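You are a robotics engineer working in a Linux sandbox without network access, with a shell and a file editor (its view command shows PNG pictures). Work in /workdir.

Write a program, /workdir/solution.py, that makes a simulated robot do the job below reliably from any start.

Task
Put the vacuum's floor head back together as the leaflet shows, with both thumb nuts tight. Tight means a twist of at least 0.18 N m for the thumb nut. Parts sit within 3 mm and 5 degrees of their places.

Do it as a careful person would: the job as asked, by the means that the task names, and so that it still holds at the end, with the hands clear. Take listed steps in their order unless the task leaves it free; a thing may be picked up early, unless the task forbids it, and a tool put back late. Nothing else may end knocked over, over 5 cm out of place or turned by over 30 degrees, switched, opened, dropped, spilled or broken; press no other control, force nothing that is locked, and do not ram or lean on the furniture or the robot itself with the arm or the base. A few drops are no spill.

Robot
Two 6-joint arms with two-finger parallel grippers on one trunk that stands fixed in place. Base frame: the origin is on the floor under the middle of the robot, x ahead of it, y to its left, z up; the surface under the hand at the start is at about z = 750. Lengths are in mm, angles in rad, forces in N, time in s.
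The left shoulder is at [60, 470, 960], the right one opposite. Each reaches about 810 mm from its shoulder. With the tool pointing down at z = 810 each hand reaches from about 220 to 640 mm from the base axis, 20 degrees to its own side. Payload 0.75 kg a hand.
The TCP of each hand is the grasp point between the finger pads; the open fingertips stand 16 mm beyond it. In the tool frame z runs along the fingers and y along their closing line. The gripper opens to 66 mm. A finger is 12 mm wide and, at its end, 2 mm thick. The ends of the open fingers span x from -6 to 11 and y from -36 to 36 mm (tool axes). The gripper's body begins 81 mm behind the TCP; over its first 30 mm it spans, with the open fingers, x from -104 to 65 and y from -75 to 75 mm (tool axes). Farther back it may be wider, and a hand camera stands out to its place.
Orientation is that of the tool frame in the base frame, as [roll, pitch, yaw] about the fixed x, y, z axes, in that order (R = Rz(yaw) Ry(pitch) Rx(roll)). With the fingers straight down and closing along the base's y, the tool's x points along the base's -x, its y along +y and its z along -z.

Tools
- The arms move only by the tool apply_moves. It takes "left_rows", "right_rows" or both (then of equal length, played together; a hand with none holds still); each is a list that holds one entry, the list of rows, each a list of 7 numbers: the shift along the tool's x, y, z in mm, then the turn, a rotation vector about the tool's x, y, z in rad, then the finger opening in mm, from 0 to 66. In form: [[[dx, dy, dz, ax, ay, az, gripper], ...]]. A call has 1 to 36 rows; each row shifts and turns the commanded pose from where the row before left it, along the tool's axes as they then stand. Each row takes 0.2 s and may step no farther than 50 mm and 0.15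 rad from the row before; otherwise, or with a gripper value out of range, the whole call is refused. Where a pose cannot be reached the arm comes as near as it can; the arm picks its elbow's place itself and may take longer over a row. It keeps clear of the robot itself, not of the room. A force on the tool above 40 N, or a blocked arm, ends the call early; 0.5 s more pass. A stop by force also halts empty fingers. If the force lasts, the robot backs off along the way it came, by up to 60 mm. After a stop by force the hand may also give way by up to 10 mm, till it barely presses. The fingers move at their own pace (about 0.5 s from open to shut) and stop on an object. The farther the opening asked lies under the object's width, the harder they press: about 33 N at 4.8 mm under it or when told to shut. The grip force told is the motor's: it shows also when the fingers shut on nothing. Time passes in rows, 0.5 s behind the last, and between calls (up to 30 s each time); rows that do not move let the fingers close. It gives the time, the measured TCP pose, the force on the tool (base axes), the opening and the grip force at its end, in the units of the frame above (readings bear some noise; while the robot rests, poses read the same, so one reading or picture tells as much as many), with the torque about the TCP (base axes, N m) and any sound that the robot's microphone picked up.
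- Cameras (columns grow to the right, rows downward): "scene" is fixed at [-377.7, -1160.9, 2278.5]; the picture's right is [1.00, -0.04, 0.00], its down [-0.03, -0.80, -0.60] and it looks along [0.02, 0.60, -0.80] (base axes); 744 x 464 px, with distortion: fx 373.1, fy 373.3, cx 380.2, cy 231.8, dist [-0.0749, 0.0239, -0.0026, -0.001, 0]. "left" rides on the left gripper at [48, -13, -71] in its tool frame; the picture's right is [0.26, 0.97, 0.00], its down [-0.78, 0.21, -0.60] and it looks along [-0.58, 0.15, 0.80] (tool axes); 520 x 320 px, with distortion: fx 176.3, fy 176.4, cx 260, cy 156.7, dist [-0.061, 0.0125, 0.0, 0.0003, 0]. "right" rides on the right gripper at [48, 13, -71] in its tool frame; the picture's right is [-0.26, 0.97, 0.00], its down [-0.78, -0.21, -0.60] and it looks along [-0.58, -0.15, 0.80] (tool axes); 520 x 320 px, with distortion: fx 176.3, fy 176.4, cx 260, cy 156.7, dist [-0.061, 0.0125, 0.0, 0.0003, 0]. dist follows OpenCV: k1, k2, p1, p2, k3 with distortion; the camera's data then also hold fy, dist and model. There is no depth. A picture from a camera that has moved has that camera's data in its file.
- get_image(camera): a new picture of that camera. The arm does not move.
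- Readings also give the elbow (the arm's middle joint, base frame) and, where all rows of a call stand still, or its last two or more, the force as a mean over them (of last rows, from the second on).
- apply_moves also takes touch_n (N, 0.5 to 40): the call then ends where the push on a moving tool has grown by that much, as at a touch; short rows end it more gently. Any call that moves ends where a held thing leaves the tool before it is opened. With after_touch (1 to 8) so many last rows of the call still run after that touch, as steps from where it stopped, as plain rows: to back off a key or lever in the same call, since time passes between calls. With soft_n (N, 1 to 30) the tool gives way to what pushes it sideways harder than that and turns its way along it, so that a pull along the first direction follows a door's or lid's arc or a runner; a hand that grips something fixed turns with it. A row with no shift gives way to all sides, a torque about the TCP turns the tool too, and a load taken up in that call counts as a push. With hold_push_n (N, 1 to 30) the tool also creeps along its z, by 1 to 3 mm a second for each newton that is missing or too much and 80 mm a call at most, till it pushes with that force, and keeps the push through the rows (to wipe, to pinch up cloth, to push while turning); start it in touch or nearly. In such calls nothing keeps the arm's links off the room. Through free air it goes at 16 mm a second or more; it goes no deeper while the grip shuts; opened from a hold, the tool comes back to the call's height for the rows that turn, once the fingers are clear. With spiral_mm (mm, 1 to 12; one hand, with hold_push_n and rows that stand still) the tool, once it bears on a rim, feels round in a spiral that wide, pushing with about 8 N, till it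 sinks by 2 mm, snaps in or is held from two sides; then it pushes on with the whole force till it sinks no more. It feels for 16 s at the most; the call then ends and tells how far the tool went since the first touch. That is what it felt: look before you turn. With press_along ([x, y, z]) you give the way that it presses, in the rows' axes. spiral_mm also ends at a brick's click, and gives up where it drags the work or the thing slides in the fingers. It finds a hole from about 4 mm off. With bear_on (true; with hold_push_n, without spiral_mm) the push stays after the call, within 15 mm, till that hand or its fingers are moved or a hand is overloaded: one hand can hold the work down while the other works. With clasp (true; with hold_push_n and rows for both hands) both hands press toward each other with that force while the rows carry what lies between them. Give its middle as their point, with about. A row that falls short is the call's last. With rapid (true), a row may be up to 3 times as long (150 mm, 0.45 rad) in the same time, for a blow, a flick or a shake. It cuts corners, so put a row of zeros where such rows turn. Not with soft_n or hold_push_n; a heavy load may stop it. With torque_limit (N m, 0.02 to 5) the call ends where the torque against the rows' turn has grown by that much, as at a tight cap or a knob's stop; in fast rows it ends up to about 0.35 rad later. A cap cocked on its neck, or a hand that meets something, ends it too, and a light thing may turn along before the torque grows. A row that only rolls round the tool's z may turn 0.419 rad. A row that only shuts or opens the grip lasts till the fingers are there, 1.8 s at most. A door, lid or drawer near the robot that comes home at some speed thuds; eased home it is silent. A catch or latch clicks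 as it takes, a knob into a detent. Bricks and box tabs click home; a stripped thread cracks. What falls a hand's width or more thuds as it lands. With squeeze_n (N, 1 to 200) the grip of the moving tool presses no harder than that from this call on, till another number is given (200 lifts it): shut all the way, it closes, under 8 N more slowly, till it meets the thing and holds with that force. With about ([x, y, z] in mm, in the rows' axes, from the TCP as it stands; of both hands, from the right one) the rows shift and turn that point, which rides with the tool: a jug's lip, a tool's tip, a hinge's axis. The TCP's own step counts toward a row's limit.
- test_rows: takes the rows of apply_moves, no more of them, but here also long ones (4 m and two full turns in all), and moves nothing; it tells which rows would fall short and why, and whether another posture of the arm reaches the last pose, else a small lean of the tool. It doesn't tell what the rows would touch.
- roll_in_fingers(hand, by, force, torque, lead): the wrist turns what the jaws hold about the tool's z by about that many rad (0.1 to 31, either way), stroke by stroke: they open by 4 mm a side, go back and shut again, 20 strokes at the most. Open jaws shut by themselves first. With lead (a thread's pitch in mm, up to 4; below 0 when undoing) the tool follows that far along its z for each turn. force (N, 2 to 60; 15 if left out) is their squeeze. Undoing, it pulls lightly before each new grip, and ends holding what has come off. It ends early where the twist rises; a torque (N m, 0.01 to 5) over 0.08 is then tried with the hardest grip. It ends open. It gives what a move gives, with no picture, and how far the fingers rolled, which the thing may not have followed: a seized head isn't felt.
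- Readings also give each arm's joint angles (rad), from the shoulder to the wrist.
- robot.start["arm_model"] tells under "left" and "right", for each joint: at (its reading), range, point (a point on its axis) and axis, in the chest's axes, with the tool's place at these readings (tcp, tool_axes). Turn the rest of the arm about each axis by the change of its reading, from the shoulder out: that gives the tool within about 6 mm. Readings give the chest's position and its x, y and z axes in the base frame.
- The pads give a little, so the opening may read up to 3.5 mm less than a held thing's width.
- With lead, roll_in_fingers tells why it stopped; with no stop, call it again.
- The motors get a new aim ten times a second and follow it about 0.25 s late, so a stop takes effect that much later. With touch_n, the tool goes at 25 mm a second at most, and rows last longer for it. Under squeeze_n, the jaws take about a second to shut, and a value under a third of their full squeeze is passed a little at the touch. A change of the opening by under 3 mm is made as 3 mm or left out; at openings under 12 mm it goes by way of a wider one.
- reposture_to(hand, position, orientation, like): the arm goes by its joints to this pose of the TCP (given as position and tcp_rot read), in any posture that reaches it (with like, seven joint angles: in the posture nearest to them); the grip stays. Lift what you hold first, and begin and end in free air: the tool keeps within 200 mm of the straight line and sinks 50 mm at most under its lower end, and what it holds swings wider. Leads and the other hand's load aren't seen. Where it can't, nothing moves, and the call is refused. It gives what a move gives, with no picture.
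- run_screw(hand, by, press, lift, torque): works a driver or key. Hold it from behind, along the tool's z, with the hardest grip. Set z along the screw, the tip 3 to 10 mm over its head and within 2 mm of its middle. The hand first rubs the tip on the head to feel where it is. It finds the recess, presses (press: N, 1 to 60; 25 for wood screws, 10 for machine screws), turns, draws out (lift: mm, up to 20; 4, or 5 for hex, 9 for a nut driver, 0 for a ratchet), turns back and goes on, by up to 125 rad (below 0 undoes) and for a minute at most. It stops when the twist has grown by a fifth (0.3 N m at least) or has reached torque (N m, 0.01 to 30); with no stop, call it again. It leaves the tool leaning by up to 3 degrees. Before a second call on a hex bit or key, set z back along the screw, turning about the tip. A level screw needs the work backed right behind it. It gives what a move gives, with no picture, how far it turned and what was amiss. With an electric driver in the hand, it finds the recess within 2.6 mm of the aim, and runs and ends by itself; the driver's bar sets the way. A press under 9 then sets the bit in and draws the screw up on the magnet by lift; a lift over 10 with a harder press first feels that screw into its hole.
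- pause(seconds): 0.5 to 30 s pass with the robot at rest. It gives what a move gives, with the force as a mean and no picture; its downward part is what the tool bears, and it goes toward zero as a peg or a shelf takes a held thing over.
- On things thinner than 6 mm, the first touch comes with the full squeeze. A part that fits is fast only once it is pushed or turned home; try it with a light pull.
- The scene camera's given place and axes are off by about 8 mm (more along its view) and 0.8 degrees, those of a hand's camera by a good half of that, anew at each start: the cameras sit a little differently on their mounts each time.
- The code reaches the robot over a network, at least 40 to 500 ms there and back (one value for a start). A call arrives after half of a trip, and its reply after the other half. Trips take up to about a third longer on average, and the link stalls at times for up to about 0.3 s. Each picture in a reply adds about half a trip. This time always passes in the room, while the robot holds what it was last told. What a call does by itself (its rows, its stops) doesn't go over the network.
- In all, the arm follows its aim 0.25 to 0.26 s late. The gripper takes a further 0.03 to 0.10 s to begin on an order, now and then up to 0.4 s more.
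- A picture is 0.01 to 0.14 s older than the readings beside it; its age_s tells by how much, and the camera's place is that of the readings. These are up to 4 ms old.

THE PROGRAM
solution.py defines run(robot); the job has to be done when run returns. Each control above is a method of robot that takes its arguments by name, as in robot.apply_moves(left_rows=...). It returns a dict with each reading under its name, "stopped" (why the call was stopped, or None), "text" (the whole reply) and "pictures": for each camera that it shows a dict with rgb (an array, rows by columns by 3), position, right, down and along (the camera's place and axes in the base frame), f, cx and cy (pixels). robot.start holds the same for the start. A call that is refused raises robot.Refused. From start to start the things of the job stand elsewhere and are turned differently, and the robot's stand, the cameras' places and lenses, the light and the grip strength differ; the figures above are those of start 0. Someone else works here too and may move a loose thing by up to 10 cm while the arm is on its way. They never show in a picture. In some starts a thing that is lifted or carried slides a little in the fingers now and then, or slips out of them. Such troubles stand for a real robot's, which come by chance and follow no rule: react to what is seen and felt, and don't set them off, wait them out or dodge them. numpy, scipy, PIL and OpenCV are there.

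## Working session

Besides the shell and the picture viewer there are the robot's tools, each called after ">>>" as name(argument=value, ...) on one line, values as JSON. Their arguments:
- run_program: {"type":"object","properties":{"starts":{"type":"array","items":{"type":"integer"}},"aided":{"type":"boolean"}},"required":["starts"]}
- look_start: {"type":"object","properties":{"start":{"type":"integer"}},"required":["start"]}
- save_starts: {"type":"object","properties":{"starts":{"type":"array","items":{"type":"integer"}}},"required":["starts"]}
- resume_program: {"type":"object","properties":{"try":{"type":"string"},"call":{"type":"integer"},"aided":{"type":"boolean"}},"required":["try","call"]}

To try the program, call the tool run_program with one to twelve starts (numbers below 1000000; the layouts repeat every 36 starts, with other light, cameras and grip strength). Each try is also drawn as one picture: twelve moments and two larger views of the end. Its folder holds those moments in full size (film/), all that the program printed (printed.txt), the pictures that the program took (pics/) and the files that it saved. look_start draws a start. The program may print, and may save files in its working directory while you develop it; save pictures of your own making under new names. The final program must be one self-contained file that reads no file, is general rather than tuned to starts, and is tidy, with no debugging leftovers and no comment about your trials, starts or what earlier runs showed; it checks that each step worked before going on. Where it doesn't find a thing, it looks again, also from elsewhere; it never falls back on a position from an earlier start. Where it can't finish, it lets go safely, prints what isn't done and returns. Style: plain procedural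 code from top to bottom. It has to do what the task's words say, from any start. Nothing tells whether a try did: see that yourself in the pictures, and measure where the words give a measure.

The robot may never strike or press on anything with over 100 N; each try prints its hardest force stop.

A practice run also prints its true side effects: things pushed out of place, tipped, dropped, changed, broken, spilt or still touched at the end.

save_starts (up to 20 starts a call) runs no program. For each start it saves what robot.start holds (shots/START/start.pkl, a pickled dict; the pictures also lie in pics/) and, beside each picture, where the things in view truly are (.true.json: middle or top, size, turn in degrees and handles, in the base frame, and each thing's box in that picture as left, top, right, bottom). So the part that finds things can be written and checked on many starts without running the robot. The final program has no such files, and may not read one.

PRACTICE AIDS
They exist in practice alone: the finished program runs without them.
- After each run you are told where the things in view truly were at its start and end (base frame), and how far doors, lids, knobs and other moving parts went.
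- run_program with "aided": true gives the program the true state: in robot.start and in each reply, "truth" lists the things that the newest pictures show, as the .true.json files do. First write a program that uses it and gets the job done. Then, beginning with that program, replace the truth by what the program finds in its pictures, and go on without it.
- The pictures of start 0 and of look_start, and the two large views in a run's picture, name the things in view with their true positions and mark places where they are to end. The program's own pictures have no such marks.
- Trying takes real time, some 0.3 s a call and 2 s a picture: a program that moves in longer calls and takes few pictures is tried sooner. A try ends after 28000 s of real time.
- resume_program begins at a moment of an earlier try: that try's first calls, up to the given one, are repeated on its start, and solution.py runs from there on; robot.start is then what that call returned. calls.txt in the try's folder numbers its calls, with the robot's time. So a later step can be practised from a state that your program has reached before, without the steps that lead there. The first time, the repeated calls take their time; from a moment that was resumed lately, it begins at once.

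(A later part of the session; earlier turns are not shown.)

```bash
cd /workdir && cat src/d_model.py src/e_find.py src/f_detect.py
```

```text
# ---------------------------------------------------------------- the parts' shapes

def prism(corners, low, high, axes=(0, 1, 2), smooth=False):
    """A convex solid: its face planes, its corners, and its edges with the normals on both sides."""
    A, count = np.eye(3)[list(axes)], len(corners)
    foot, top = [np.c_[corners, np.full(count, z)] @ A for z in (low, high)]
    normals = unit(np.c_[(np.roll(corners, -1, 0) - corners)[:, ::-1] * [1, -1], np.zeros(count)]) @ A
    edges = []
    for i in range(count):
        edges += [(foot[i - 1], foot[i], normals[i - 1], -A[2], False),
                  (top[i - 1], top[i], normals[i - 1], A[2], False),
                  (foot[i], top[i], normals[i - 1], normals[i], smooth)]
    planes = np.r_[np.c_[normals, (normals * foot).sum(1)], [[*-A[2], -low], [*A[2], high]]]
    return SimpleNamespace(planes=planes, corners=np.r_[foot, top], edges=edges)


def box(x0, x1, y0, y1, z0, z1):
    y0, y1 = sorted((y0, y1))
    return prism(np.array([(x0, y0), (x1, y0), (x1, y1), (x0, y1)], float), z0, z1)


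def cylinder(radius, low, high, axes=(0, 1, 2), centre=(0, 0), sides=24):
    angles = np.arange(sides) * 2 * np.pi / sides
    return prism(centre + radius * np.c_[np.cos(angles), np.sin(angles)], low, high, axes, smooth=True)


def depth_in(solids, points):
    """How far points lie inside the solids; below zero outside."""
    return np.max([(solid.planes[:, 3] - points @ solid.planes[:, :3].T).min(-1) for solid in solids], 0)


def shape(solids, spacing):
    """A union of solids, with points along those of their edges that are edges of the whole."""
    edges = [edge for solid in solids for edge in solid.edges]
    counts = [max(1, int(norm(edge[1] - edge[0]) / spacing)) for edge in edges]
    a, b, one, two, smooth = [np.repeat([edge[k] for edge in edges], counts, 0) for k in range(5)]
    points = a + np.concatenate([(np.arange(count) + .5) / count for count in counts])[:, None] * (b - a)
    buried = sum(depth_in(solids, points + .15 * (i * one + j * two)) > 0 for i, j in ((1, 1), (1, -1), (-1, 1)))
    keep = (buried == 0) | (buried == 2) & ~smooth
    corners = np.vstack([solid.corners for solid in solids])
    return SimpleNamespace(solids=solids, hull=corners[ConvexHull(corners).vertices], size=norm(points).max(),
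                           points=points[keep], along=unit(b - a)[keep], one=one[keep], two=two[keep],
                           smooth=smooth[keep], hollow=buried[keep] == 2)


def both_sides(*boxes):
    return [box(x0, x1, side * y0, side * y1, z0, z1) for x0, x1, y0, y1, z0, z1 in boxes for side in (1, -1)]


ALONG_X = (1, 2, 0)
SHAPES = {
    "housing": shape([box(-90.2, 30.1, -125.1, 125.1, 0, 4.2), box(-90.2, -86, -125.1, 125.1, 4.2, 39.6),
                      box(-38, -33.9, -125.1, 125.1, 4.2, 39.6), box(-33.9, 30.1, -80.6, 80.6, 4.2, 30),
                      *both_sides(*[(x0, x1, y0, y1, 4.2, 39.6) for x0, x1 in ((-86, -82.2), (-41.8, -38))
                                    for y0, y1 in ((107, 109.9), (122.9, 125.1))]),
                      *both_sides((-33.9, 30.1, 116, 125.1, 4.2, 30), (-33.9, -24, 89.3, 107.3, 4.2, 30),
                                  (20, 30.1, 89.3, 107.3, 4.2, 30)),
                      *both_sides(*[(x0, x1, y0, y1, 4.2, z) for y0, y1 in ((80.6, 89.3), (107.3, 116))
                                    for x0, x1, z in ((-33.9, -5.5, 30), (-5.5, 1.5, 23), (1.5, 30.1, 30))]),
                      *[cylinder(2.9, 30, 44.5, centre=(-2, y), sides=12) for y in (52.3, -52.3)]], 3),
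    "block": shape([box(-5.8, 5.8, -23.45, 23.45, -17.4, -1.8), *both_sides((-5.8, 5.8, 4.7, 23.45, -1.8, 17.4))], 2),
    "roller": shape([cylinder(13.7, -102.7, 102.7, ALONG_X), cylinder(3.9, -119.9, 119.9, ALONG_X, sides=12)], 3),
    "wheel": shape([cylinder(19.5, -6.5, 6.5, ALONG_X), cylinder(13, -6.9, 6.9, ALONG_X),
                    cylinder(2.8, -15.8, 15.8, ALONG_X, sides=12)], 2),
    "plate": shape([box(-60.3, -47.7, -125.2, 125.2, 6, 6.5), box(-16.3, .1, -125.2, 125.2, 6, 6.5),
                    box(-3, .1, -125.2, 125.2, -4.7, 6), box(.1, 60.3, -88, 88, -4.7, -4.2),
                    box(.1, 57.2, -14, 14, -4.2, 5.6),
                    *both_sides((-47.7, -16.3, 31.7, 38.3, 6, 6.5), (-47.7, -16.3, 101.9, 125.2, 6, 6.5),
                                (.1, 60.3, 108.4, 125.2, -4.7, -4.2), (.1, 6.5, 88, 108.4, -4.7, -4.2),
                                (50, 60.3, 88, 108.4, -4.7, -4.2)),
                    *[cylinder(3.5, -4.5, -4, centre=(28.1, y), sides=12) for y in (52, -52)]], 3),
    "nut": shape([cylinder(12.85, -6, 5.8), cylinder(2.9, -6.2, 6, sides=12)], 2)}


# ---------------------------------------------------------------- fitting shapes to pictures

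def hidden(solids, eye, points):
    """Which points cannot be seen from eye for the solids between."""
    way, result = unit(eye - points), np.zeros(len(points), bool)
    for solid in solids:
        slope = way @ solid.planes[:, :3].T + 1e-9
        reach = (solid.planes[:, 3] - .05 - points @ solid.planes[:, :3].T) / slope
        result |= np.where(slope < 0, reach, .4).max(1).clip(.4) < np.where(slope > 0, reach, 1e9).min(1)
    return result


def edges_seen(view, kind, T, nearby=()):
    """The points on a part's edges that a picture should show, their pixels and the normals there."""
    form, eye = SHAPES[kind], carry(inv(T), view.cam[:3, 3])
    one, two = [((eye - form.points) * normal).sum(1) > 0 for normal in (form.one, form.two)]
    ok = np.where(form.smooth, one != two, one | two | form.hollow)
    points = carry(T, form.points)
    pixels = project(view, points)
    along = project(view, points + .5 * form.along @ T[:3, :3].T) - pixels
    ok &= (sample(view.free, pixels, 0) > .99) & (norm(along) > .1) & (carry(inv(view.cam), points)[:, 2] > 20)
    ok[ok] = ~hidden(form.solids, eye, form.points[ok])
    for other in nearby:
        back = inv(other.T)
        ok[ok] = ~hidden(SHAPES[other.kind].solids, carry(back, view.cam[:3, 3]), carry(back, points[ok]))
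    return points[ok], pixels[ok], unit(along[ok])[:, ::-1] * [1, -1]


def edges_across(view, pixels, normals, reach):
    """Looks along the normals in half pixels; gives at each step where its edge lies and how clear it is."""
    steps = np.arange(-reach - 1, reach + 1.01, .5)
    profile = sum(sample(view.smooth, (pixels + aside * normals[:, ::-1] * [1, -1])[:, None]
                         + steps[:, None] * normals[:, None]) for aside in (-1.2, 0, 1.2)) / 3
    slope = norm(profile[:, 2:] - profile[:, :-2])
    offsets, highest = peaks(slope)
    contrast = slope[:, 1:-1] / (40 + profile[:, 2:-2].mean(2))
    return steps[2:-2] + offsets, np.sqrt(np.clip((contrast - .02) / .2, 0, 1)) * highest


def pixel_slopes(view, points, normals, frame):
    """How far the pixels move along their normals as the points shift and turn with frame."""
    pixels = project(view, points)
    J = np.stack([((project(view, points + .1 * axis) - pixels) * normals).sum(1) / .1 for axis in frame[:3, :3].T], 1)
    return np.c_[J, np.cross(carry(inv(frame), points), J)]


def search(kind, T, views, spread, nearby, frame, reach=22):
    """The shift and turn in frame's axes, of about the size spread, that lays most edges on the pictures'."""
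    clear, J = [], []
    for view in views:
        points, pixels, normals = edges_seen(view, kind, T, nearby)
        if len(points):
            clear.append(edges_across(view, pixels, normals, reach)[1])
            J.append(pixel_slopes(view, points, normals, frame))
    if not J:
        return np.zeros(6)
    every = sum(map(len, J)) // 400 + 1
    clear, J = np.vstack(clear)[::every].astype(np.float32), np.vstack(J)[::every]
    dice = np.random.default_rng(0)
    errors = np.r_[np.zeros((1, 6)), dice.normal(size=(3000, 6)) * spread]
    for blur, keep in ((1.4, 60), (1.1, 20), (.8, 5), (.6, 1)):
        support = np.minimum(cv2.GaussianBlur(clear, (13, 1), 2 * blur) * blur * 5, 1)
        columns = np.clip(np.round(2 * (errors @ J.T + reach)).astype(int), 0, 4 * reach)
        scores = support[np.arange(len(J)), columns].mean(1) - .006 * norm(errors / spread) ** 2
        best = errors[np.argsort(-scores)[:keep]]
        stride = np.minimum(np.array(spread) / 3, .7 * blur / (np.sqrt((J ** 2).mean(0)) + 1e-9))
        errors = np.r_[best, np.repeat(best, 900 // keep, 0) + dice.normal(size=(900, 6)) * stride]
    return best[0]


def fit(kind, T, views, spread, nearby=(), frame=None):
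    """Fits a part's edges to the pictures. spread is how far it may shift and turn in frame's axes.

    Gives the pose, the share of its edges that the pictures bear out, and how many points were seen."""
    frame, spread = pose(T[:3, 3]) if frame is None else frame, np.maximum(spread, 1e-5)
    held, error = inv(frame) @ T, search(kind, T, views, spread, nearby, frame)
    for reach in (3, 2, 1.5, 1.5, 1.5):
        moved = frame @ pose(error[:3], turn(error[3:]))
        H, g, borne, count = np.diag(spread ** -2), -error / spread ** 2, 0, 0
        for view in views:
            points, pixels, normals = edges_seen(view, kind, moved @ held, nearby)
            if len(points) < 5:
                continue
            off, clear = nearest_marks(*edges_across(view, pixels, normals, reach), reach)
            J = pixel_slopes(view, points, normals, pose(moved[:3, 3], frame))
            JW = J.T * clear / (1 + (off / (.4 * reach)) ** 2) ** 2 / (.25 * reach ** 2)
            H, g = H + JW @ J, g + JW @ off
            borne, count = borne + (clear * np.exp(-off ** 2)).sum(), count + len(points)
        error = error + np.linalg.solve(H, g)
    return frame @ pose(error[:3], turn(error[3:])) @ held, borne / max(count, 1), count


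# ---------------------------------------------------------------- measuring what lies on the board

# The share of a part's edges that the pictures must bear out for it to count as seen.
SEEN = {"housing": .45, "plate": .55, "roller": .5, "nut": .5, "wheel": .4, "block": .52}
IN_NEST = [2.5, 1.5, 0, 0, 0, .01]
LOOKOUTS = ((-30, 170, -1.57), (-40, 100, -.5), (-100, 60, 0), (-30, 60, -1.57), (-80, 260, -1.2))


def others(part):
    return [other for other in [S.housing, *S.parts]
            if other is not part and norm(other.T[:3, 3] - part.T[:3, 3]) < 300]


def measure_ends(roller, views):
    """Corrects the roller's place along its axis by where its orange ends, which its edges tell less well."""
    T, shifts = upright(roller), np.arange(-30, 30.1, .25)
    across = np.array([.5, 1, 1.5, 2, 5, 10])
    scores = np.zeros(len(shifts))
    for view in views:
        eye = carry(inv(T), view.cam[:3, 3])
        lines = np.array([13.7 * turn(a * X) @ unit(eye * [0, 1, 1]) for a in (-.3, 0, .3)])
        for end in (-1, 1):
            along = shifts[:, None] + end * (102.3 + np.r_[-across, across])
            pixels = project(view, carry(T, along[..., None] * X + lines[:, None, None]))
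            if end * eye[0] < 95 and sample(view.free, pixels[:, len(shifts) // 2], 0).min() > .99:
                colour = sample(view.smooth, pixels)
                orange = (colour[..., 1] - colour[..., 2]).max(0)
                scores += orange[:, :len(across)].mean(1) - orange[:, len(across):].mean(1)
    say("ends", shifts[scores.argmax()], scores.max())
    if scores.max() > 25:
        roller.T = T @ flat(shifts[scores > .85 * scores.max()].mean(), 0)


def refit(part, views, spread):
    """Measures a part anew; True if the pictures show it about where it was thought to be."""
    T, share, count = fit(part.kind, part.T, views, spread, others(part))
    if share < SEEN[part.kind] + .15:
        farther = fit(part.kind, part.T, views, 3 * np.array(spread), others(part))
        T, share, count = farther if farther[1] > max(share, SEEN[part.kind]) + .05 else (T, share, count)
    note("refit", part, T, share, count, views)
    seen = share > SEEN[part.kind] and count > 15
    if seen:
        part.T = T
        if part.kind == "roller":
            measure_ends(part, views)
    return seen


def landmark():
    """The housing; or the sole plate, once that covers it."""
    return next((part for part in S.parts if part.kind == "plate" and part is not S.held
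                 and norm(part.T[:2, 3] - [-30, 0]) < 80), S.housing)


def measure_housing(views):
    """Measures where the housing lies in its nest; the parts that are in it go along."""
    mark = landmark()
    if not mark.done:
        return
    T, share, count = fit(mark.kind, flat(-2, 0) @ mark.place, views, IN_NEST, others(mark))
    note("housing", mark, T, share, count, views)
    if share < SEEN["housing"] or count < 15:
        S.astray = True
        raise Trouble("the housing is not seen in its nest")
    T = T @ inv(mark.place)
    for part in [S.housing, *S.parts]:
        if part.done:
            part.T = T @ part.place


def view_of(hand, place, distance, yaw):
    """A list with a picture of a place on the board; an empty one if the arm cannot get there."""
    T = vantage(hand, place, distance, yaw * SIDE[hand])
    if T is None:
        return []
    S.grip[hand] = S.grip[hand] if S.held else 66
    travel(hand, T)
    return [look(hand)]


def measure_mount(hand):
    poses = [vantage(hand, (x, y * SIDE[hand], 0), 300, yaw * SIDE[hand]) for x, y, yaw in LOOKOUTS]
    views = []
    for T in [T for T in poses if T is not None][1::-1]:
        travel(hand, T)
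        views.append(photograph(hand))
    find_mount(hand, views)


def find_board(hand):
    """Finds the board by its mat, and makes sure by the housing that it is not off by a square of the grid."""
    mark = landmark()
    loosen_board(20 * S.astray)
    for x, y, yaw in LOOKOUTS:
        known = S.cal.copy(), S.cov.copy()
        views = view_of(hand, (x, y * SIDE[hand], 0), 300, yaw)
        if views and views[0].located:
            shares = [fit(mark.kind, shifted(mark.T, off * Y), views, IN_NEST, others(mark))[1] for off in (0, 50, -50)]
            say("board", hand, S.cal[:4], shares)
            if shares[0] > max(SEEN[mark.kind], *shares[1:]):
                S.astray = False
                return measure_housing(views)
        S.cal, S.cov = known
    raise Trouble("the board with the housing is not found")


# ---------------------------------------------------------------- finding the parts

CELL = 4
LATTICE = np.mgrid[-224:225:CELL, -476:477:CELL, -8:69:CELL].transpose(1, 2, 3, 0).astype(np.float32)
UNDER_PLATE = box(-60, 60, -125, 125, -30, 12)
KINDS = ("plate", "roller", "nut", "wheel", "block")
# How a part can lie: its turn before the yaw, the range of yaws that differ, and how many to try.
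RESTS = {"plate": [((0, 0, 0), 2 * np.pi, 60)], "roller": [((0, 0, 0), np.pi, 36)],
         "nut": [((0, 0, 0), 0, 1), ((0, .6, 0), 2 * np.pi, 8), ((0, np.pi / 2, 0), np.pi, 6)],
         "wheel": [((0, 0, 0), np.pi, 12), ((0, 1.06, 0), 2 * np.pi, 8)],
         "block": [((0, 0, 0), np.pi, 16), ((np.pi, 0, 0), np.pi, 16), ((0, np.pi / 2, 0), 2 * np.pi, 24)]}
LOOSE = {"plate": [4, 4, 3, .03, .08, .04], "roller": [6, 3, 3, 0, .03, .04], "nut": [2, 2, 3, .2, .2, 0],
         "wheel": [4, 4, 3, 0, .06, .2], "block": [2.5, 2.5, 3, .04, .04, .12]}
MERIT = {"plate": .8, "roller": .6, "nut": .62, "wheel": .6, "block": .68}
OVERVIEW = ((0, 170, -1.57), (0, 40, -1.57), (0, 300, -1.57), (0, 420, -1.57), (-50, 260, 0), (-170, 230, 0),
            (-170, 60, -.4))
CLOSE_VIEW = [(x, y, yaw) for x, yaw in ((-170, -1.57), (-150, .3), (0, 0), (130, -1.2)) for y in (50, 220, 390)]


def ramp(values, zero, one):
    return np.clip((values - zero) / (one - zero), 0, 1)


def likeness(view):
    """How much each pixel looks like each kind of part, by its colour against the mat's."""
    pixels = project(view, LINES[~RIM, 6])
    mat = sample(view.smooth, pixels)[sample(view.mat, pixels, 0) > .99]
    shade = np.log((view.smooth + 12) / ((np.median(mat, 0) if len(mat) else 100) + 12))
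    light, red, green = shade.mean(2), shade[..., 0] - shade[..., 1], shade[..., 1] - shade[..., 2]
    return [ramp(light, .1, .3) * ramp(red + green, .4, .25),
            ramp(green + .8 * light, .5, .75) * ramp(red, .1, .3),
            ramp(green - red, .3, .5) * ramp(red, .55, .35),
            ramp(2 * (red + green) - light, .6, 1) * ramp(red + green, .55, .35) * ramp(light, -.1, -.4),
            ramp(light + 2 * green, .15, .45) * ramp(green, .4, .27) * ramp(red, .3, .2)]


def votes(views):
    """For each kind, how well the pictures agree that it fills each cell of the lattice."""
    total, weights = np.zeros((len(KINDS), *LATTICE.shape[:3]), np.float32), .2
    for view in views:
        way = LATTICE - view.cam[:3, 3].astype(np.float32)
        pixels = project(view, LATTICE, view.cam.astype(np.float32))
        weight = sample(view.free, pixels, 0) * (unit(way) @ view.cam[:3, 2] > .4) * np.minimum(300 / norm(way), 1) ** 3
        total += np.array([sample(image.astype(np.float32), pixels) for image in likeness(view)]) * weight
        weights = weights + weight
    return total / weights


def filled(solids, T, margin):
    """The cells of the lattice that lie in solids at the pose T, or within margin of them."""
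    corners, cells = carry(T, np.vstack([solid.corners for solid in solids])), np.zeros(LATTICE.shape[:3], bool)
    near = np.all((LATTICE > corners.min(0) - margin) & (LATTICE < corners.max(0) + margin), -1)
    cells[near] = depth_in(solids, carry(inv(T), LATTICE[near])) > -margin
    return cells


def template(kind, R):
    """Points that a part turned by R fills, and points beside it that it leaves free, with their weights."""
    corners = SHAPES[kind].hull @ R.T
    points = np.mgrid[tuple(slice(low - margin, high + margin, 2) for low, high, margin
                            in zip(corners.min(0), corners.max(0), (12, 12, .5)))].transpose(1, 2, 3, 0)
    inside = depth_in(SHAPES[kind].solids, points @ R) > -(1.1 if kind == "plate" else 0)
    away = 2 * cv2.distanceTransform((~inside.any(2)).astype(np.uint8), cv2.DIST_L2, 3)
    beside = ((away > 3) & (away < 11))[..., None] & inside.any((0, 1))
    return points[inside | beside], (inside / inside.sum() - beside / beside.sum())[inside | beside]


def likely_poses(kind, volume, count):
    """The best few places for a part, each with its best turns, by laying its shape over the votes."""
    form, size = SHAPES[kind], (144, 270, 30)
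    spectrum, rests = scipy.fft.rfftn(volume.astype(np.float32), size), []
    floor = 45 * (np.abs(carry(inv(S.housing.T), LATTICE)[..., :2] + [30, 0]) < [70, 135]).all(-1)
    beyond = np.any(np.abs(LATTICE[..., :2] + [8, 0]) > [206, 462], -1)
    for tilt, period, steps in RESTS[kind]:
        points, weights = template(kind, turn(tilt))
        best, best_yaw = np.full(volume.shape, -1, np.float32), np.zeros(volume.shape, np.float32)
        for yaw in np.arange(steps) * period / steps:
            pattern = np.zeros(size, np.float32)
            np.add.at(pattern, tuple(np.round(-points @ turn(yaw * Z).T / CELL).astype(int).T), weights)
            scores = scipy.fft.irfftn(spectrum * scipy.fft.rfftn(pattern), size)[tuple(map(slice, volume.shape))]
            best_yaw[scores > best] = yaw
            best = np.maximum(best, scores)
        best -= ramp(LATTICE[..., 2] + (form.hull @ turn(tilt)[2]).min() - floor, 10, 40) + beyond
        rests.append((turn(tilt), best, best_yaw))
    places = []
    for _ in range(count):
        scores = np.max([best for _, best, _ in rests], 0)
        near = norm(LATTICE - LATTICE.reshape(-1, 3)[scores.argmax()])
        poses = []
        for R, best, best_yaw in rests:
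            cell = np.unravel_index(np.where(near < 13, best, -1).argmax(), best.shape)
            poses.append((best[cell], flat(*LATTICE[cell], best_yaw[cell]) @ pose(R=R)))
            best[near < min(.9 * form.size + 6, 40)] = -1
        places.append(poses)
    return places


def best_views(views, place):
    """The few pictures that show a place from nearest."""
    seeing = [view for view in views if sample(view.free, project(view, place[None]), 0)[0] > .99
              and unit(place - view.cam[:3, 3]) @ view.cam[:3, 2] > .4]
    return sorted(seeing, key=lambda view: norm(place - view.cam[:3, 3]))[:4]


def likely_part(kind, poses, views):
    """Fits the edges of a part from each of the poses; gives the best fit's merit and the part."""
    tries = [(0, None)]
    for rank, (score, T) in enumerate(poses):
        if score < max(.08, .6 * max(score for score, _ in poses)):
            continue
        seeing = best_views(views, T[:3, 3])
        for yaw in np.arange(6) * np.pi / 6 if kind == "wheel" and rank == 0 else [0]:
            part = SimpleNamespace(kind=kind, T=nudge(T, np.r_[0, 0, 0, yaw * Z]), done=False)
            part.T, share, count = fit(kind, part.T, seeing, LOOSE[kind], others(part), part.T)
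            if kind == "roller":
                measure_ends(part, seeing)
            tries.append((share * count / (count + 10) + .3 * score - .06 * (rank > 0), part))
    return max(tries, key=lambda item: item[0])


def missing():
    """The kinds of the parts whose places are not known."""
    kinds = [seat.kind for seat in SEATS]
    for part in S.parts:
        kinds.remove(part.kind)
    return kinds


def forget(part):
    S.parts = [other for other in S.parts if other is not part]


def find_parts(views, doubt=0.):
    """Drops the loose parts that the pictures no longer show, and looks in them for the missing ones."""
    views = [view for view in views if view.located]
    for part in S.parts:
        seeing = best_views(views, part.T[:3, 3])
        if not part.done and len(seeing) > 2 and not refit(part, seeing, [2, 2, 1, .02, .02, .05]):
            forget(part)
    volumes = votes(views) * ~filled([BOARD, *FIXTURES], np.eye(4), 1)
    for kind in sorted(set(missing()), key=KINDS.index):
        taken = np.any([filled([UNDER_PLATE] if part.kind == "plate" and not part.done else SHAPES[part.kind].solids,
                               part.T, 1 if part.done else 5) for part in [S.housing, *S.parts]], 0)
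        places = likely_poses(kind, volumes[KINDS.index(kind)] * ~taken, 1 if kind in ("plate", "roller") else 5)
        for merit, part in sorted((likely_part(kind, poses, views) for poses in places), key=lambda item: -item[0]):
            if (merit > MERIT[kind] - doubt and kind in missing()
                    and all(norm(part.T[:3, 3] - other.T[:3, 3]) > 11 for other in S.parts)):
                S.parts.append(part)
                say("found", kind, part.T[:3, 3].round(1), part.T[2, :3].round(2), merit)


def survey(places, distance):
    """Pictures of the places, given for the left half of the board, and of their mirror images."""
    return [view for hand in sorted(HANDS, key=lambda hand: hand != S.out) for x, y, yaw in places
            for view in view_of(hand, (x, y * SIDE[hand], 0), distance, yaw)]


def views_about(place, distance, count):
    """Pictures of a place from different sides."""
    views = []
    for hand in sorted(HANDS, key=lambda hand: -SIDE[hand] * place[1] - 80 * (hand == S.out)):
        for yaw in (-1.57, 0, -2.4, .8, -.8):
            if len(views) < count:
                views += view_of(hand, place, distance, yaw)
    return views


def seek(kind, place=None):
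    """Looks for a missing part: about the place where it was, all over the board, then from nearer."""
    wanted = missing().count(kind)
    views = []
    for stage in range(place is None, 4):
        if stage == 0:
            views += views_about(place * [1, 1, 0], 230, 3)
        elif stage == 1:
            views += survey(OVERVIEW, 290)
        elif stage == 2:
            views += survey(CLOSE_VIEW, 200)
        find_parts(views, .12 * (stage == 3))
        if missing().count(kind) < wanted:
            return
    raise Trouble(f"a {kind} is nowhere to be seen")
```

```bash
cd /workdir && cat src/g_plan.py src/h_hand.py
```

```text
# ---------------------------------------------------------------- planning a grip

BOARD = box(-190, 190, -440, 440, -9, 0)
FIXTURES = [*both_sides((-106, -94, 100, 138, 0, 8), (-106, -80, 126, 138, 0, 8),  # the housing's nest
                        (31, 43, 100, 138, 0, 8), (10, 43, 126, 138, 0, 8)),
            cylinder(19, 30, 94, ALONG_X, (0, 20), sides=12),  # the housing's neck
            *[box(x - 3, x + 3, y - 6, y + 6, 0, 5) for x in (-14, 14) for y in (225, 365)],  # chocks
            *[box(x - 3, x + 3, y - 12, y + 12, 0, 5) for x in (-95, -125) for y in (-210, -290)],
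            *[box(x0, x1, y - 5, y + 5, 0, z) for x0, x1, z in ((-15, 25, 19), (45, 105, 9)) for y in (-220, -370)]]
# How far each kind of part stands out under the shape that is fitted to its edges.
UNDERSIZE = {"block": .6, "wheel": .5, "roller": 1.8, "nut": 0, "plate": 2.3}


def clearance(points, but=None):
    """How far each point is from the parts and fixtures."""
    room = -depth_in(FIXTURES, points)
    for part in [S.housing, *S.parts]:
        form = SHAPES[part.kind]
        if part is not but and norm(points - part.T[:3, 3]).min() < form.size + 40:
            room = np.minimum(room, -depth_in(form.solids, carry(inv(part.T), points)))
    return room


def gripper(opening):
    """Points on the fingers and on the front of the gripper's body, about the fingertips."""
    back = np.array([0, 3, 6, 10, 14, 19, 24, 30, 37, 45, 55, 66.])[:, None, None]
    x, y = np.linspace(0, 1, 5)[:, None], np.linspace(0, 1, 3)
    finger = np.stack(np.broadcast_arrays(-4.5 - .37 * back + x * (9.5 + .57 * back),
                                          opening / 2 + .1 * back + y * (2 + .33 * back), -back), -1).reshape(-1, 3)
    body = np.mgrid[-107:63:13, -75:76:15, -97:-96].reshape(3, -1).T
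    camera = np.mgrid[28:69:10, -35:36:14, -78:-77].reshape(3, -1).T
    return np.r_[finger, finger * [1, -1, 1], body, camera]


def finger_room(T, opening, part):
    """How much room the gripper has at T, leaving aside the part that it takes."""
    points = carry(T, gripper(opening))
    floor = np.minimum(points[:, 2] + 9, -depth_in([BOARD], points)).min()
    return clearance(points, part).min() if floor > 1.2 else 0


def level(v):
    return unit(np.cross(Z, v) + 1e-6 * X)


def holds(part):
    """Where a part can be gripped: point, closing line, width, depth past the point, and if that suits its seat."""
    middle, (x, y, z) = part.T[:3, 3], part.T[:3, :3].T
    if part.kind == "block":
        return [(middle, x, 12, 8, True), (middle, x, 12, -4, False), (middle, y, 47, 0, False),
                (middle, y, 47, -9, False)]
    if part.kind == "wheel":
        return [(middle, x, 14, -9, True), (middle, level(x), 40, 1, False)]
    if part.kind == "roller":
        return [(middle + along * x, level(x), 30, 1, abs(along) < 20) for along in (0, 15, -15, 35, -35)]
    if part.kind == "plate":
        return [(carry(part.T, (13, 0, 0)), y, 28, 2.6, True)]
    across = level(z)
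    return ([(middle, turn(a * z) @ across, 26, 3, True) for a in np.arange(6) * np.pi / 6]
            + [(middle, across, 26, -1, False), (middle, z, 12, -4, False)])


def variety(count):
    """Random costs that grow with each mishap, so that a step is not tried the same way over and over."""
    return .4 * max(0, S.mishaps - 1) * np.random.default_rng(S.mishaps).random(count)


def grasps(part):
    """All ways to take a part that an arm reaches with room for the fingers, the easiest first."""
    found = []
    for rank, (point, closing, width, depth, seats) in enumerate(holds(part)):
        if abs(closing[2]) > .3:
            continue
        for lean in np.arange(-7, 8) * np.pi / 28:
            z = turn(lean * closing) @ unit(closing * closing[2] - Z)
            for y in (closing, -closing):
                T = pose(point + depth * z, np.c_[np.cross(y, z), y, z])
                hands = [hand for hand in HANDS if reaches(hand, T, before(T), shifted(T, 30 * Z))]
                for spare in (18, 10, 6) if hands else ():
                    opening = min(66, width + spare)
                    room = finger_room(T, opening, part)
                    if room > 1.5:
                        cost = 4 * abs(lean) + 3 / min(room, 8) + 6 / spare + rank * (part.kind != "nut") / 2
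                        found += [SimpleNamespace(hand=hand, T=T, opening=opening, width=width, seats=seats,
                                                  cost=cost + strain(hand, T)) for hand in hands]
                        break
    for grasp, extra in zip(found, variety(len(found))):
        grasp.cost += 2 * extra
    return sorted(found, key=lambda grasp: grasp.cost)


def before(T):
    """The pose from which the fingers go in to T."""
    return backed(T, max(45, (58 - T[2, 3]) / -T[2, 2]))


def grip_of(part, tip):
    """The part's pose about the fingertips; a round part is turned in itself so that it counts as upright."""
    grip = inv(tip) @ part.T
    up = -grip[2, :3]
    if part.kind in ("wheel", "roller"):
        return grip @ pose(R=turn(np.arctan2(-up[1], up[2]) * X))
    if part.kind == "nut" and up[2] < 0:
        return grip @ pose(R=DOWN)
    return grip


def upright(part):
    """The part's pose, turned in itself as by grip_of."""
    return pose(R=DOWN) @ grip_of(part, pose(R=DOWN))


def headings(kind):
    """The turns about z that leave a part looking the same."""
    return {"plate": [0], "nut": np.arange(12) * np.pi / 6}.get(kind, [0, np.pi])


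def seating(hand, kind, grip, seat):
    """The strain and the pose of the easiest way into a seat for a part that is held so; or None."""
    options = []
    for yaw in headings(kind):
        T = seat.T @ flat(0, 0, 0, yaw)
        tip = S.housing.T @ T @ inv(grip)
        lean = np.arccos(min(1, -tip[2, 2]))
        if lean < {"nut": .25, "block": .3}.get(kind, .5) and reaches(hand, tip, shifted(tip, 40 * Z)):
            options.append((strain(hand, tip), T))
    return min(options, key=lambda option: option[0], default=None)


def resting_poses(part, grip, opening):
    """Poses in which a held part may be let go, with what each costs: upright, on its side, or just as it hangs."""
    turns = [(0, np.eye(3)), (9, DOWN @ grip[:3, :3])]
    if part.kind == "block":
        turns += [(4, turn(a * Y)) for a in (np.pi / 2, -np.pi / 2)]
    poses = []
    for cost, R in turns:
        tip = pose(R=R) @ inv(grip)
        height = max(-(SHAPES[part.kind].hull @ R[2]).min() + UNDERSIZE[part.kind],
                     2 - carry(tip, gripper(opening))[:, 2].min())
        if tip[2, 2] < -.65:
            poses.append((cost + 2 * (1 + tip[2, 2]), pose(height * Z, R)))
    return poses


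def free_place(hand, part, grip, opening, taker):
    """A free place on the mat where a held part can be put down, best within the taker's reach."""
    spots = np.array([(x, y, 0.) for x in (-160, -145, -130, -70, -30, 10, 60, 110) for y in np.arange(-380, 381, 20)])
    room = np.min([clearance(spots + height * Z, part) for height in (3, 15)], 0)
    takes = np.array([reaches(taker, downward(spot), downward(spot + 60 * Z)) for spot in spots])
    costs = (20 * ~takes + norm(spots - part.T[:3, 3]) / 300 + 60 / np.clip(room, 1, 45) + (spots[:, 0] < -150) / 4
             + variety(len(spots)))
    poses, form = resting_poses(part, grip, opening), SHAPES[part.kind]
    options = [(costs[i] + cost, spots[i], rest) for i in np.flatnonzero(room > 20) for cost, rest in poses]
    for cost, spot, rest in sorted(options, key=lambda option: option[0])[:None if part is S.held else 80]:
        places = [flat(*spot, yaw) @ rest for yaw in np.arange(8) * np.pi / 4]
        places = [T for T in places if reaches(hand, T @ inv(grip), before(T @ inv(grip)))]
        for T in sorted(places, key=lambda T: strain(hand, T @ inv(grip))):
            points = carry(T, form.points[::5])
            if (clearance(points, part).min() > 6 and np.all(np.abs(points[:, :2]) < [182, 432])
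                    and finger_room(T @ inv(grip), opening, part) > 5):
                return cost + strain(hand, T @ inv(grip)), T
    return None


def plan(part, seat):
    """A grasp that takes the part straight to its seat; failing that, one that takes it to a better place."""
    options = grasps(part)
    direct = []
    for grasp in [grasp for grasp in options if seat and grasp.seats and grasp.hand in seat.hands]:
        found = seating(grasp.hand, part.kind, grip_of(part, grasp.T), seat)
        if found and found[0] < 3:
            direct.append((grasp.cost + found[0], grasp))
    if direct:
        best = min(direct, key=lambda option: option[0])[1]
        best.direct = True
        return best
    best = None
    for grasp in options:
        if best is not None and grasp.cost > best.total - 1.3:
            break
        taker = seat.hands[0] if seat else grasp.hand
        found = free_place(grasp.hand, part, grip_of(part, grasp.T), grasp.opening, taker)
        if found and (best is None or grasp.cost + found[0] < best.total):
            best, grasp.total, grasp.direct, grasp.taker = grasp, grasp.cost + found[0], False, taker
    if best is None:
        raise Trouble(f"there is no way to take the {part.kind}")
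    return best


# ---------------------------------------------------------------- taking and putting down

# How far a part may be expected to shift and turn about the fingertips.
IN_FINGERS = {"block": [1.5, .5, 1.5, .02, .1, .02], "roller": [.1, .5, 1.5, .02, .1, .02],
              "wheel": [1.5, .2, 1.5, .005, 0, .005], "plate": [1.5, .5, 1.5, .02, .1, .02],
              "nut": [1.5, .3, 1.5, .005, .02, 0]}


def measure_held(hand, part):
    """Measures how the part sits between the fingers, where it may have slid or turned, and gives the picture."""
    view = look(hand)
    part.T = view.tip @ part.grip
    spread = np.array(IN_FINGERS[part.kind])
    T, share, count = fit(part.kind, part.T, [view], spread, others(part), view.tip)
    if share < SEEN[part.kind] + .05:
        spread += [2.5, 0, 1.5, 0, .2 * (spread[4] > 0), 0]
        slid = fit(part.kind, part.T, [view], spread, others(part), view.tip)
        T, share, count = slid if slid[1] > share + .05 else (T, share, count)
    note("held", part, T, share, count, [view])
    if share > .38 and count > 15:
        part.T = T
        part.grip = grip_of(part, view.tip)
    return view


def close_on(hand, T, opening, width):
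    """Goes in to the pose T and shuts the fingers on something of that width."""
    S.grip[hand] = opening
    glide(hand, before(T), backed(T, 22), speed=60)
    for back in (14, 7):
        creep(hand, backed(T, back)[:3, 3])
    settle(hand, T[:3, 3], 1, .7)
    if not -5 < jaws(hand, 0) - width < 3:
        raise Trouble(f"the fingers shut to {S.width[hand]:.0f} mm instead of {width} mm")


def take(part, seat):
    """Picks a part up, and gives the grasp."""
    for _ in range(3):
        grasp, guess = plan(part, seat), part.T
        S.grip[grasp.hand] = 66
        travel(grasp.hand, before(grasp.T))
        if not refit(part, [look(grasp.hand)], [3, 3, .7, .01, .01, .1]):
            raise Trouble(f"the {part.kind} is not where it was")
        grasp.T, error = part.T @ inv(guess) @ grasp.T, gap(guess, part.T)
        if (norm(error[:3]) < 6 and norm(error[3:]) < .2 and reaches(grasp.hand, grasp.T)
                and finger_room(grasp.T, grasp.opening, part) > 1):
            break
    else:
        raise Trouble(f"no grip on the {part.kind} was settled")
    hand = grasp.hand
    close_on(hand, grasp.T, grasp.opening, grasp.width)
    say("took", part.kind, hand, grasp.direct, G(tip_at(hand), grasp.T), "width", S.width[hand])
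    part.grip = grip_of(part, tip_at(hand))
    part.grip[1, 3] *= part.kind == "plate"
    S.held = part
    glide(hand, raised(hand, shifted(tip_at(hand), 25 * Z), 0), raised(hand, tip_at(hand), 75), speed=80)
    measure_held(hand, part)
    return grasp


def bring(hand, part, T, height):
    """Moves a held part to that height over the pose T, setting it straight first if need be."""
    tip = shifted(T, height * Z) @ inv(part.grip)
    if norm(gap(tip_at(hand), tip)[3:]) > .015:
        glide(hand, shifted(tip, 4 * Z), speed=40)
    settle(hand, tip[:3, 3])


def lower(hand, part, T, *heights):
    for height in heights:
        creep(hand, (shifted(T, height * Z) @ inv(part.grip))[:3, 3])
    part.T = tip_at(hand) @ part.grip


def let_go(hand, spare=8):
    """Opens the fingers a little and draws them back."""
    relax(hand)
    S.held = None
    jaws(hand, min(66, S.width[hand] + 2 + spare))
    glide(hand, raised(hand, before(tip_at(hand)), 0), speed=50)


def put_down(hand, part, opening, taker):
    found = free_place(hand, part, part.grip, opening, taker)
    if found is None:
        raise Trouble(f"there is no free place for the {part.kind}")
    T = found[1]
    travel(hand, shifted(T, 30 * Z) @ inv(part.grip))
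    measure_held(hand, part)
    bring(hand, part, T, 10)
    lower(hand, part, T, 4, -1)
    let_go(hand)
    part.T = T


# ---------------------------------------------------------------- the steps of the leaflet

def hover(hand, part, place, height):
    """Holds the part over a pose in the housing and measures both."""
    travel(hand, shifted(S.housing.T @ place, height * Z) @ inv(part.grip))
    measure_housing([measure_held(hand, part)])


def insert_block(hand, part, place):
    """Dips one lower corner of the block into the slot, draws it into the slot's corner and stands it up."""
    side = SIDE[hand]
    corner, vertex = np.array([-38, 109.9 * side, 40]), np.array([23.5, -6 * side, -18])

    def at(x, y, z, tilt=1., rock=1., yaw=.025):
        R = turn(-yaw * side * Z) @ turn(.18 * tilt * side * X) @ turn(.09 * rock * Y)
        return pose(corner + [x, -y * side, z] - R @ vertex, R @ place[:3, :3])

    def tip(*where):
        return S.housing.T @ at(*where) @ inv(part.grip)

    for _ in range(3):
        hover(hand, part, at(-2, -3.5, 0), 10)
        bring(hand, part, S.housing.T @ at(-2, -3.5, 0), 3)
        creep(hand, tip(-2, -3.5, -2.5)[:3, 3])
        glide(hand, tip(1, 2, -4), tip(1.5, 2, -6, .8, 0), tip(1.5, 2, -7, .6, 0, -.03), tip(1.5, 2, -7.5, .3, 0, .03),
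              tip(1, 1.5, -8, 0, 0, -.025), tip(1, 1, -9, 0, 0, 0), speed=15, free=False)
        measure_held(hand, part)
        say("block z", part.T[2, 3])
        if part.T[2, 3] < 52:
            glide(hand, tip(-.5, -.5, -38, 0, 0, 0), speed=40, free=False)
            return let_go(hand)
        relax(hand)
        glide(hand, shifted(tip_at(hand), 15 * Z), speed=40)
    raise Trouble("the block does not enter its slot")


def insert_roller(hand, part, place):
    """Lowers the roller into its notches as far as the fingers have room between the walls."""
    hover(hand, part, place, 38)
    T = S.housing.T @ place
    bring(hand, part, T, 28)
    lower(hand, part, T, 20, 14, 9)
    settle(hand, (shifted(T, 9 * Z) @ inv(part.grip))[:3, 3], .6, .1)
    say("roller", G(T, tip_at(hand) @ part.grip))
    let_go(hand, 2)


def shift_roller(by):
    """Pinches the roller as it lies in its bearings, and slides it along them; nothing else would centre it."""
    place = (-62, 0, 27.5)
    T = min((S.housing.T @ downward(place, yaw) for yaw in (np.pi / 2, -np.pi / 2)), key=lambda T: strain("left", T))
    S.grip["left"] = 66
    travel("left", before(T))
    measure_housing([look("left")])
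    close_on("left", pose(carry(S.housing.T, place), T), 33.5, 30)
    start = tip_at("left")
    settle("left", start[:3, 3] + by * Y, .5, .2)
    say("shifted", by, G(start, tip_at("left")), start[:3, 3], S.width["left"])
    jaws("left", 34)
    glide("left", before(tip_at("left")), speed=50)


def insert_wheel(hand, part, place):
    """Tries the wheel in its narrow pocket, a little to either side if need be, until it sinks in."""
    for aside in (.3, -1, 1.5, 0, -2.2, 2.6):
        hover(hand, part, place, 36)
        T = shifted(S.housing.T @ place, aside * SIDE[hand] * Y)
        bring(hand, part, T, 29)
        lower(hand, part, T, 26, 22, 19)
        say("wheel in", aside, G(S.housing.T @ place, part.T))
        if part.T[2, 3] < place[2, 3] + 23.3:
            lower(hand, part, T, 10, 4, 0)
            say("wheel", G(S.housing.T @ place, part.T))
            return let_go(hand)
        relax(hand)
        glide(hand, shifted(tip_at(hand), 12 * Z), speed=40)
    raise Trouble("the wheel does not enter its pocket")


def feel_onto_stud(hand, part, T, mouth, tilt, reach, pull=(0, 0, 0), depth=9):
    """Draws a tilted hole over a stud's top in sweeps until it hooks on, then levels and sinks it.

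    T is the part's pose with the hole's mouth on the stud's top. Gives how far it has sunk."""
    top = carry(T, mouth)
    across = -outward(hand, top)
    out = np.cross(across, Z)

    def at(ahead, aside, down, lean=1., yaw=0., pulled=0.):
        R = turn(yaw * Z) @ turn(lean * tilt) @ T[:3, :3]
        place = top + (ahead - .4 * np.clip(down, 0, 4)) * out + aside * across - down * Z + pulled * np.array(pull)
        return pose(place - R @ mouth, R) @ inv(part.grip)

    def sunk():
        return top[2] - carry(tip_at(hand) @ part.grip, mouth)[2]

    glide(hand, at(-reach - 9, 0, -12), speed=40)
    glide(hand, at(-reach - 3, 0, -4), speed=20)
    for ahead in np.arange(-reach, reach + 1.5, 1.25):
        glide(hand, at(ahead - .6, 1.5 + reach, 3), at(ahead, -1.5 - reach, 3.5), speed=10, free=False)
        say("sweep", np.array([out, across, Z]) @ (carry(tip_at(hand) @ part.grip, mouth) - top))
        if sunk() > 2:
            glide(hand, at(ahead, 0, 6, .7, .02), at(ahead, 0, 8, .5, -.02, .5), at(0, 0, 9, .3, .015, 1),
                  at(0, 0, (9 + depth) / 2, 0, -.015, 1), at(0, 0, depth, 0, 0, .5), speed=10, free=False)
            break
    return sunk()


def insert_plate(hand, part, place):
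    T = shifted(S.housing.T @ place, 15 * Z)
    for reach in (2.5, 4, 6):
        travel(hand, shifted(T, 15 * Z) @ inv(part.grip))
        measure_held(hand, part)
        sunk = feel_onto_stud(hand, part, T, np.array([28, 0, -7]), -.14 * Y, reach, -6 * X, 19)
        say("plate", G(T, tip_at(hand) @ part.grip))
        if sunk > 12:
            return let_go(hand)
        relax(hand)
        glide(hand, shifted(tip_at(hand), 20 * Z), speed=30)
    raise Trouble("the plate does not go over the studs")


def twist(hand):
    """The torque with which the hand turns about its own z, as the motors tell it, in N m."""
    return -forward(hand, S.q[hand])[:3, 2] @ S.reply[hand + "_torque"]


def insert_nut(hand, part, place):
    """Feels the held nut onto its stud, on which it slides down to the thread."""
    for _ in range(5):
        hover(hand, part, place, 26)
        T = shifted(S.housing.T @ place, -1.5 * np.cross(Z, outward(hand, place[:3, 3])))
        lower(hand, part, T, 20, 15, 10)
        say("nut at", G(S.housing.T @ place, part.T))
        down = -tip_at(hand)[2, :3]
        if not send(hand, [[0] * 6] * 5, hold_push_n=8, spiral_mm=4, press_along=down.tolist()):
            send(hand, [[*down, 0, 0, 0]] * 12, touch_n=.5)  # a stop takes the command back to the arm
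        S.aim[hand] = S.q[hand].copy()
        measure_housing([measure_held(hand, part)])
        miss = gap(S.housing.T @ place, part.T)
        say("nut on", G(S.housing.T @ place, part.T))
        if miss[2] < 8.5 and norm(miss[:2]) < 4.5 and part.T[2, 2] > .97:
            return let_go(hand)
        glide(hand, shifted(tip_at(hand), 20 * Z), speed=30)
        if part.grip[2, 2] > -.98:
            raise Trouble("the nut has tipped in the fingers")
    raise Trouble("the nut does not go onto its stud")


def grip_nut(hand, part, angle):
    """Winds the open hand back to that angle, sets the wrist's axis over the nut and shuts the fingers."""
    tip = tip_at(hand)
    lean = np.cross(tip[:3, 2], -Z)
    if norm(lean) > .04:
        glide(hand, nudge(tip, np.r_[0, 0, 0, lean]), speed=30)
    roll(hand, angle - .1)
    roll(hand, angle)
    part.T = flat(*part.T[:3, 3])
    if not refit(part, [look(hand)], [2, 2, 2, .01, .01, 0]):
        raise Trouble("the nut is not on its stud")
    tip = tip_at(hand)
    place = np.r_[part.T[:2, 3], max(part.T[2, 3] - 3.5, 38.5)] + TIP[0, 3] * tip[:3, 0]
    if norm((place - tip[:3, 3])[:2]) > 4:
        glide(hand, raised(hand, tip, place[2] + 15), speed=30)
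        settle(hand, place + 13 * Z, 1.8)
    settle(hand, place, 1.8, .8)
    say("  nut", part.T[:3, 3], tip[:3, 3] - place, tip_at(hand)[:3, 3] - place, norm(tip[:2, 2]))
    if not 20 < jaws(hand, 0) < 28:
        raise Trouble("the fingers missed the nut")


def idle_twist(hand):
    """What the wrist's own friction reads as while it turns freely."""
    readings = []
    for _ in range(6):
        roll(hand, S.q[hand][5] + .07)
        readings.append(twist(hand))
    return np.mean(sorted(readings)[2:])


def wrench(hand, idle):
    """Turns the gripped nut on in small steps until it is well over 0.18 N m or slips; gives the twists felt."""
    twists = [0.]
    while (S.q[hand][5] < 1 and S.width[hand] > 21.5 and max(twists) < .31
           and sum(felt > .22 for felt in twists) < 4):
        roll(hand, S.q[hand][5] + .07)
        twists.append(twist(hand) - idle)
    say("  twists", idle, twists, S.width[hand])
    return twists


def tighten(hand, part):
    """Runs the nut down its thread in long strokes, then makes it tight."""
    S.grip[hand] = 35
    travel(hand, downward(part.T[:3, 3] + 12 * Z, -SIDE[hand]))
    idle, snug = idle_twist(hand), False
    for _ in range(16):
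        grip_nut(hand, part, -1 if snug else -2.6)
        if snug and part.T[2, 3] < 41.5 and tip_at(hand)[2, 3] > 35.5:
            twists = wrench(hand, idle)
            if max(twists) > .29 or sum(felt > .22 for felt in twists) > 1:
                return let_go(hand)
            snug = max(twists) > .1
        else:
            snug = roll(hand, 2.6, .18, torque_limit=.15) is not None
        if S.width[hand] < 20:  # the fingers have slid off the nut
            relax(hand)
            glide(hand, shifted(tip_at(hand), 18 * Z), speed=30)
        jaws(hand, 35)
    raise Trouble("the nut does not get tight")
```

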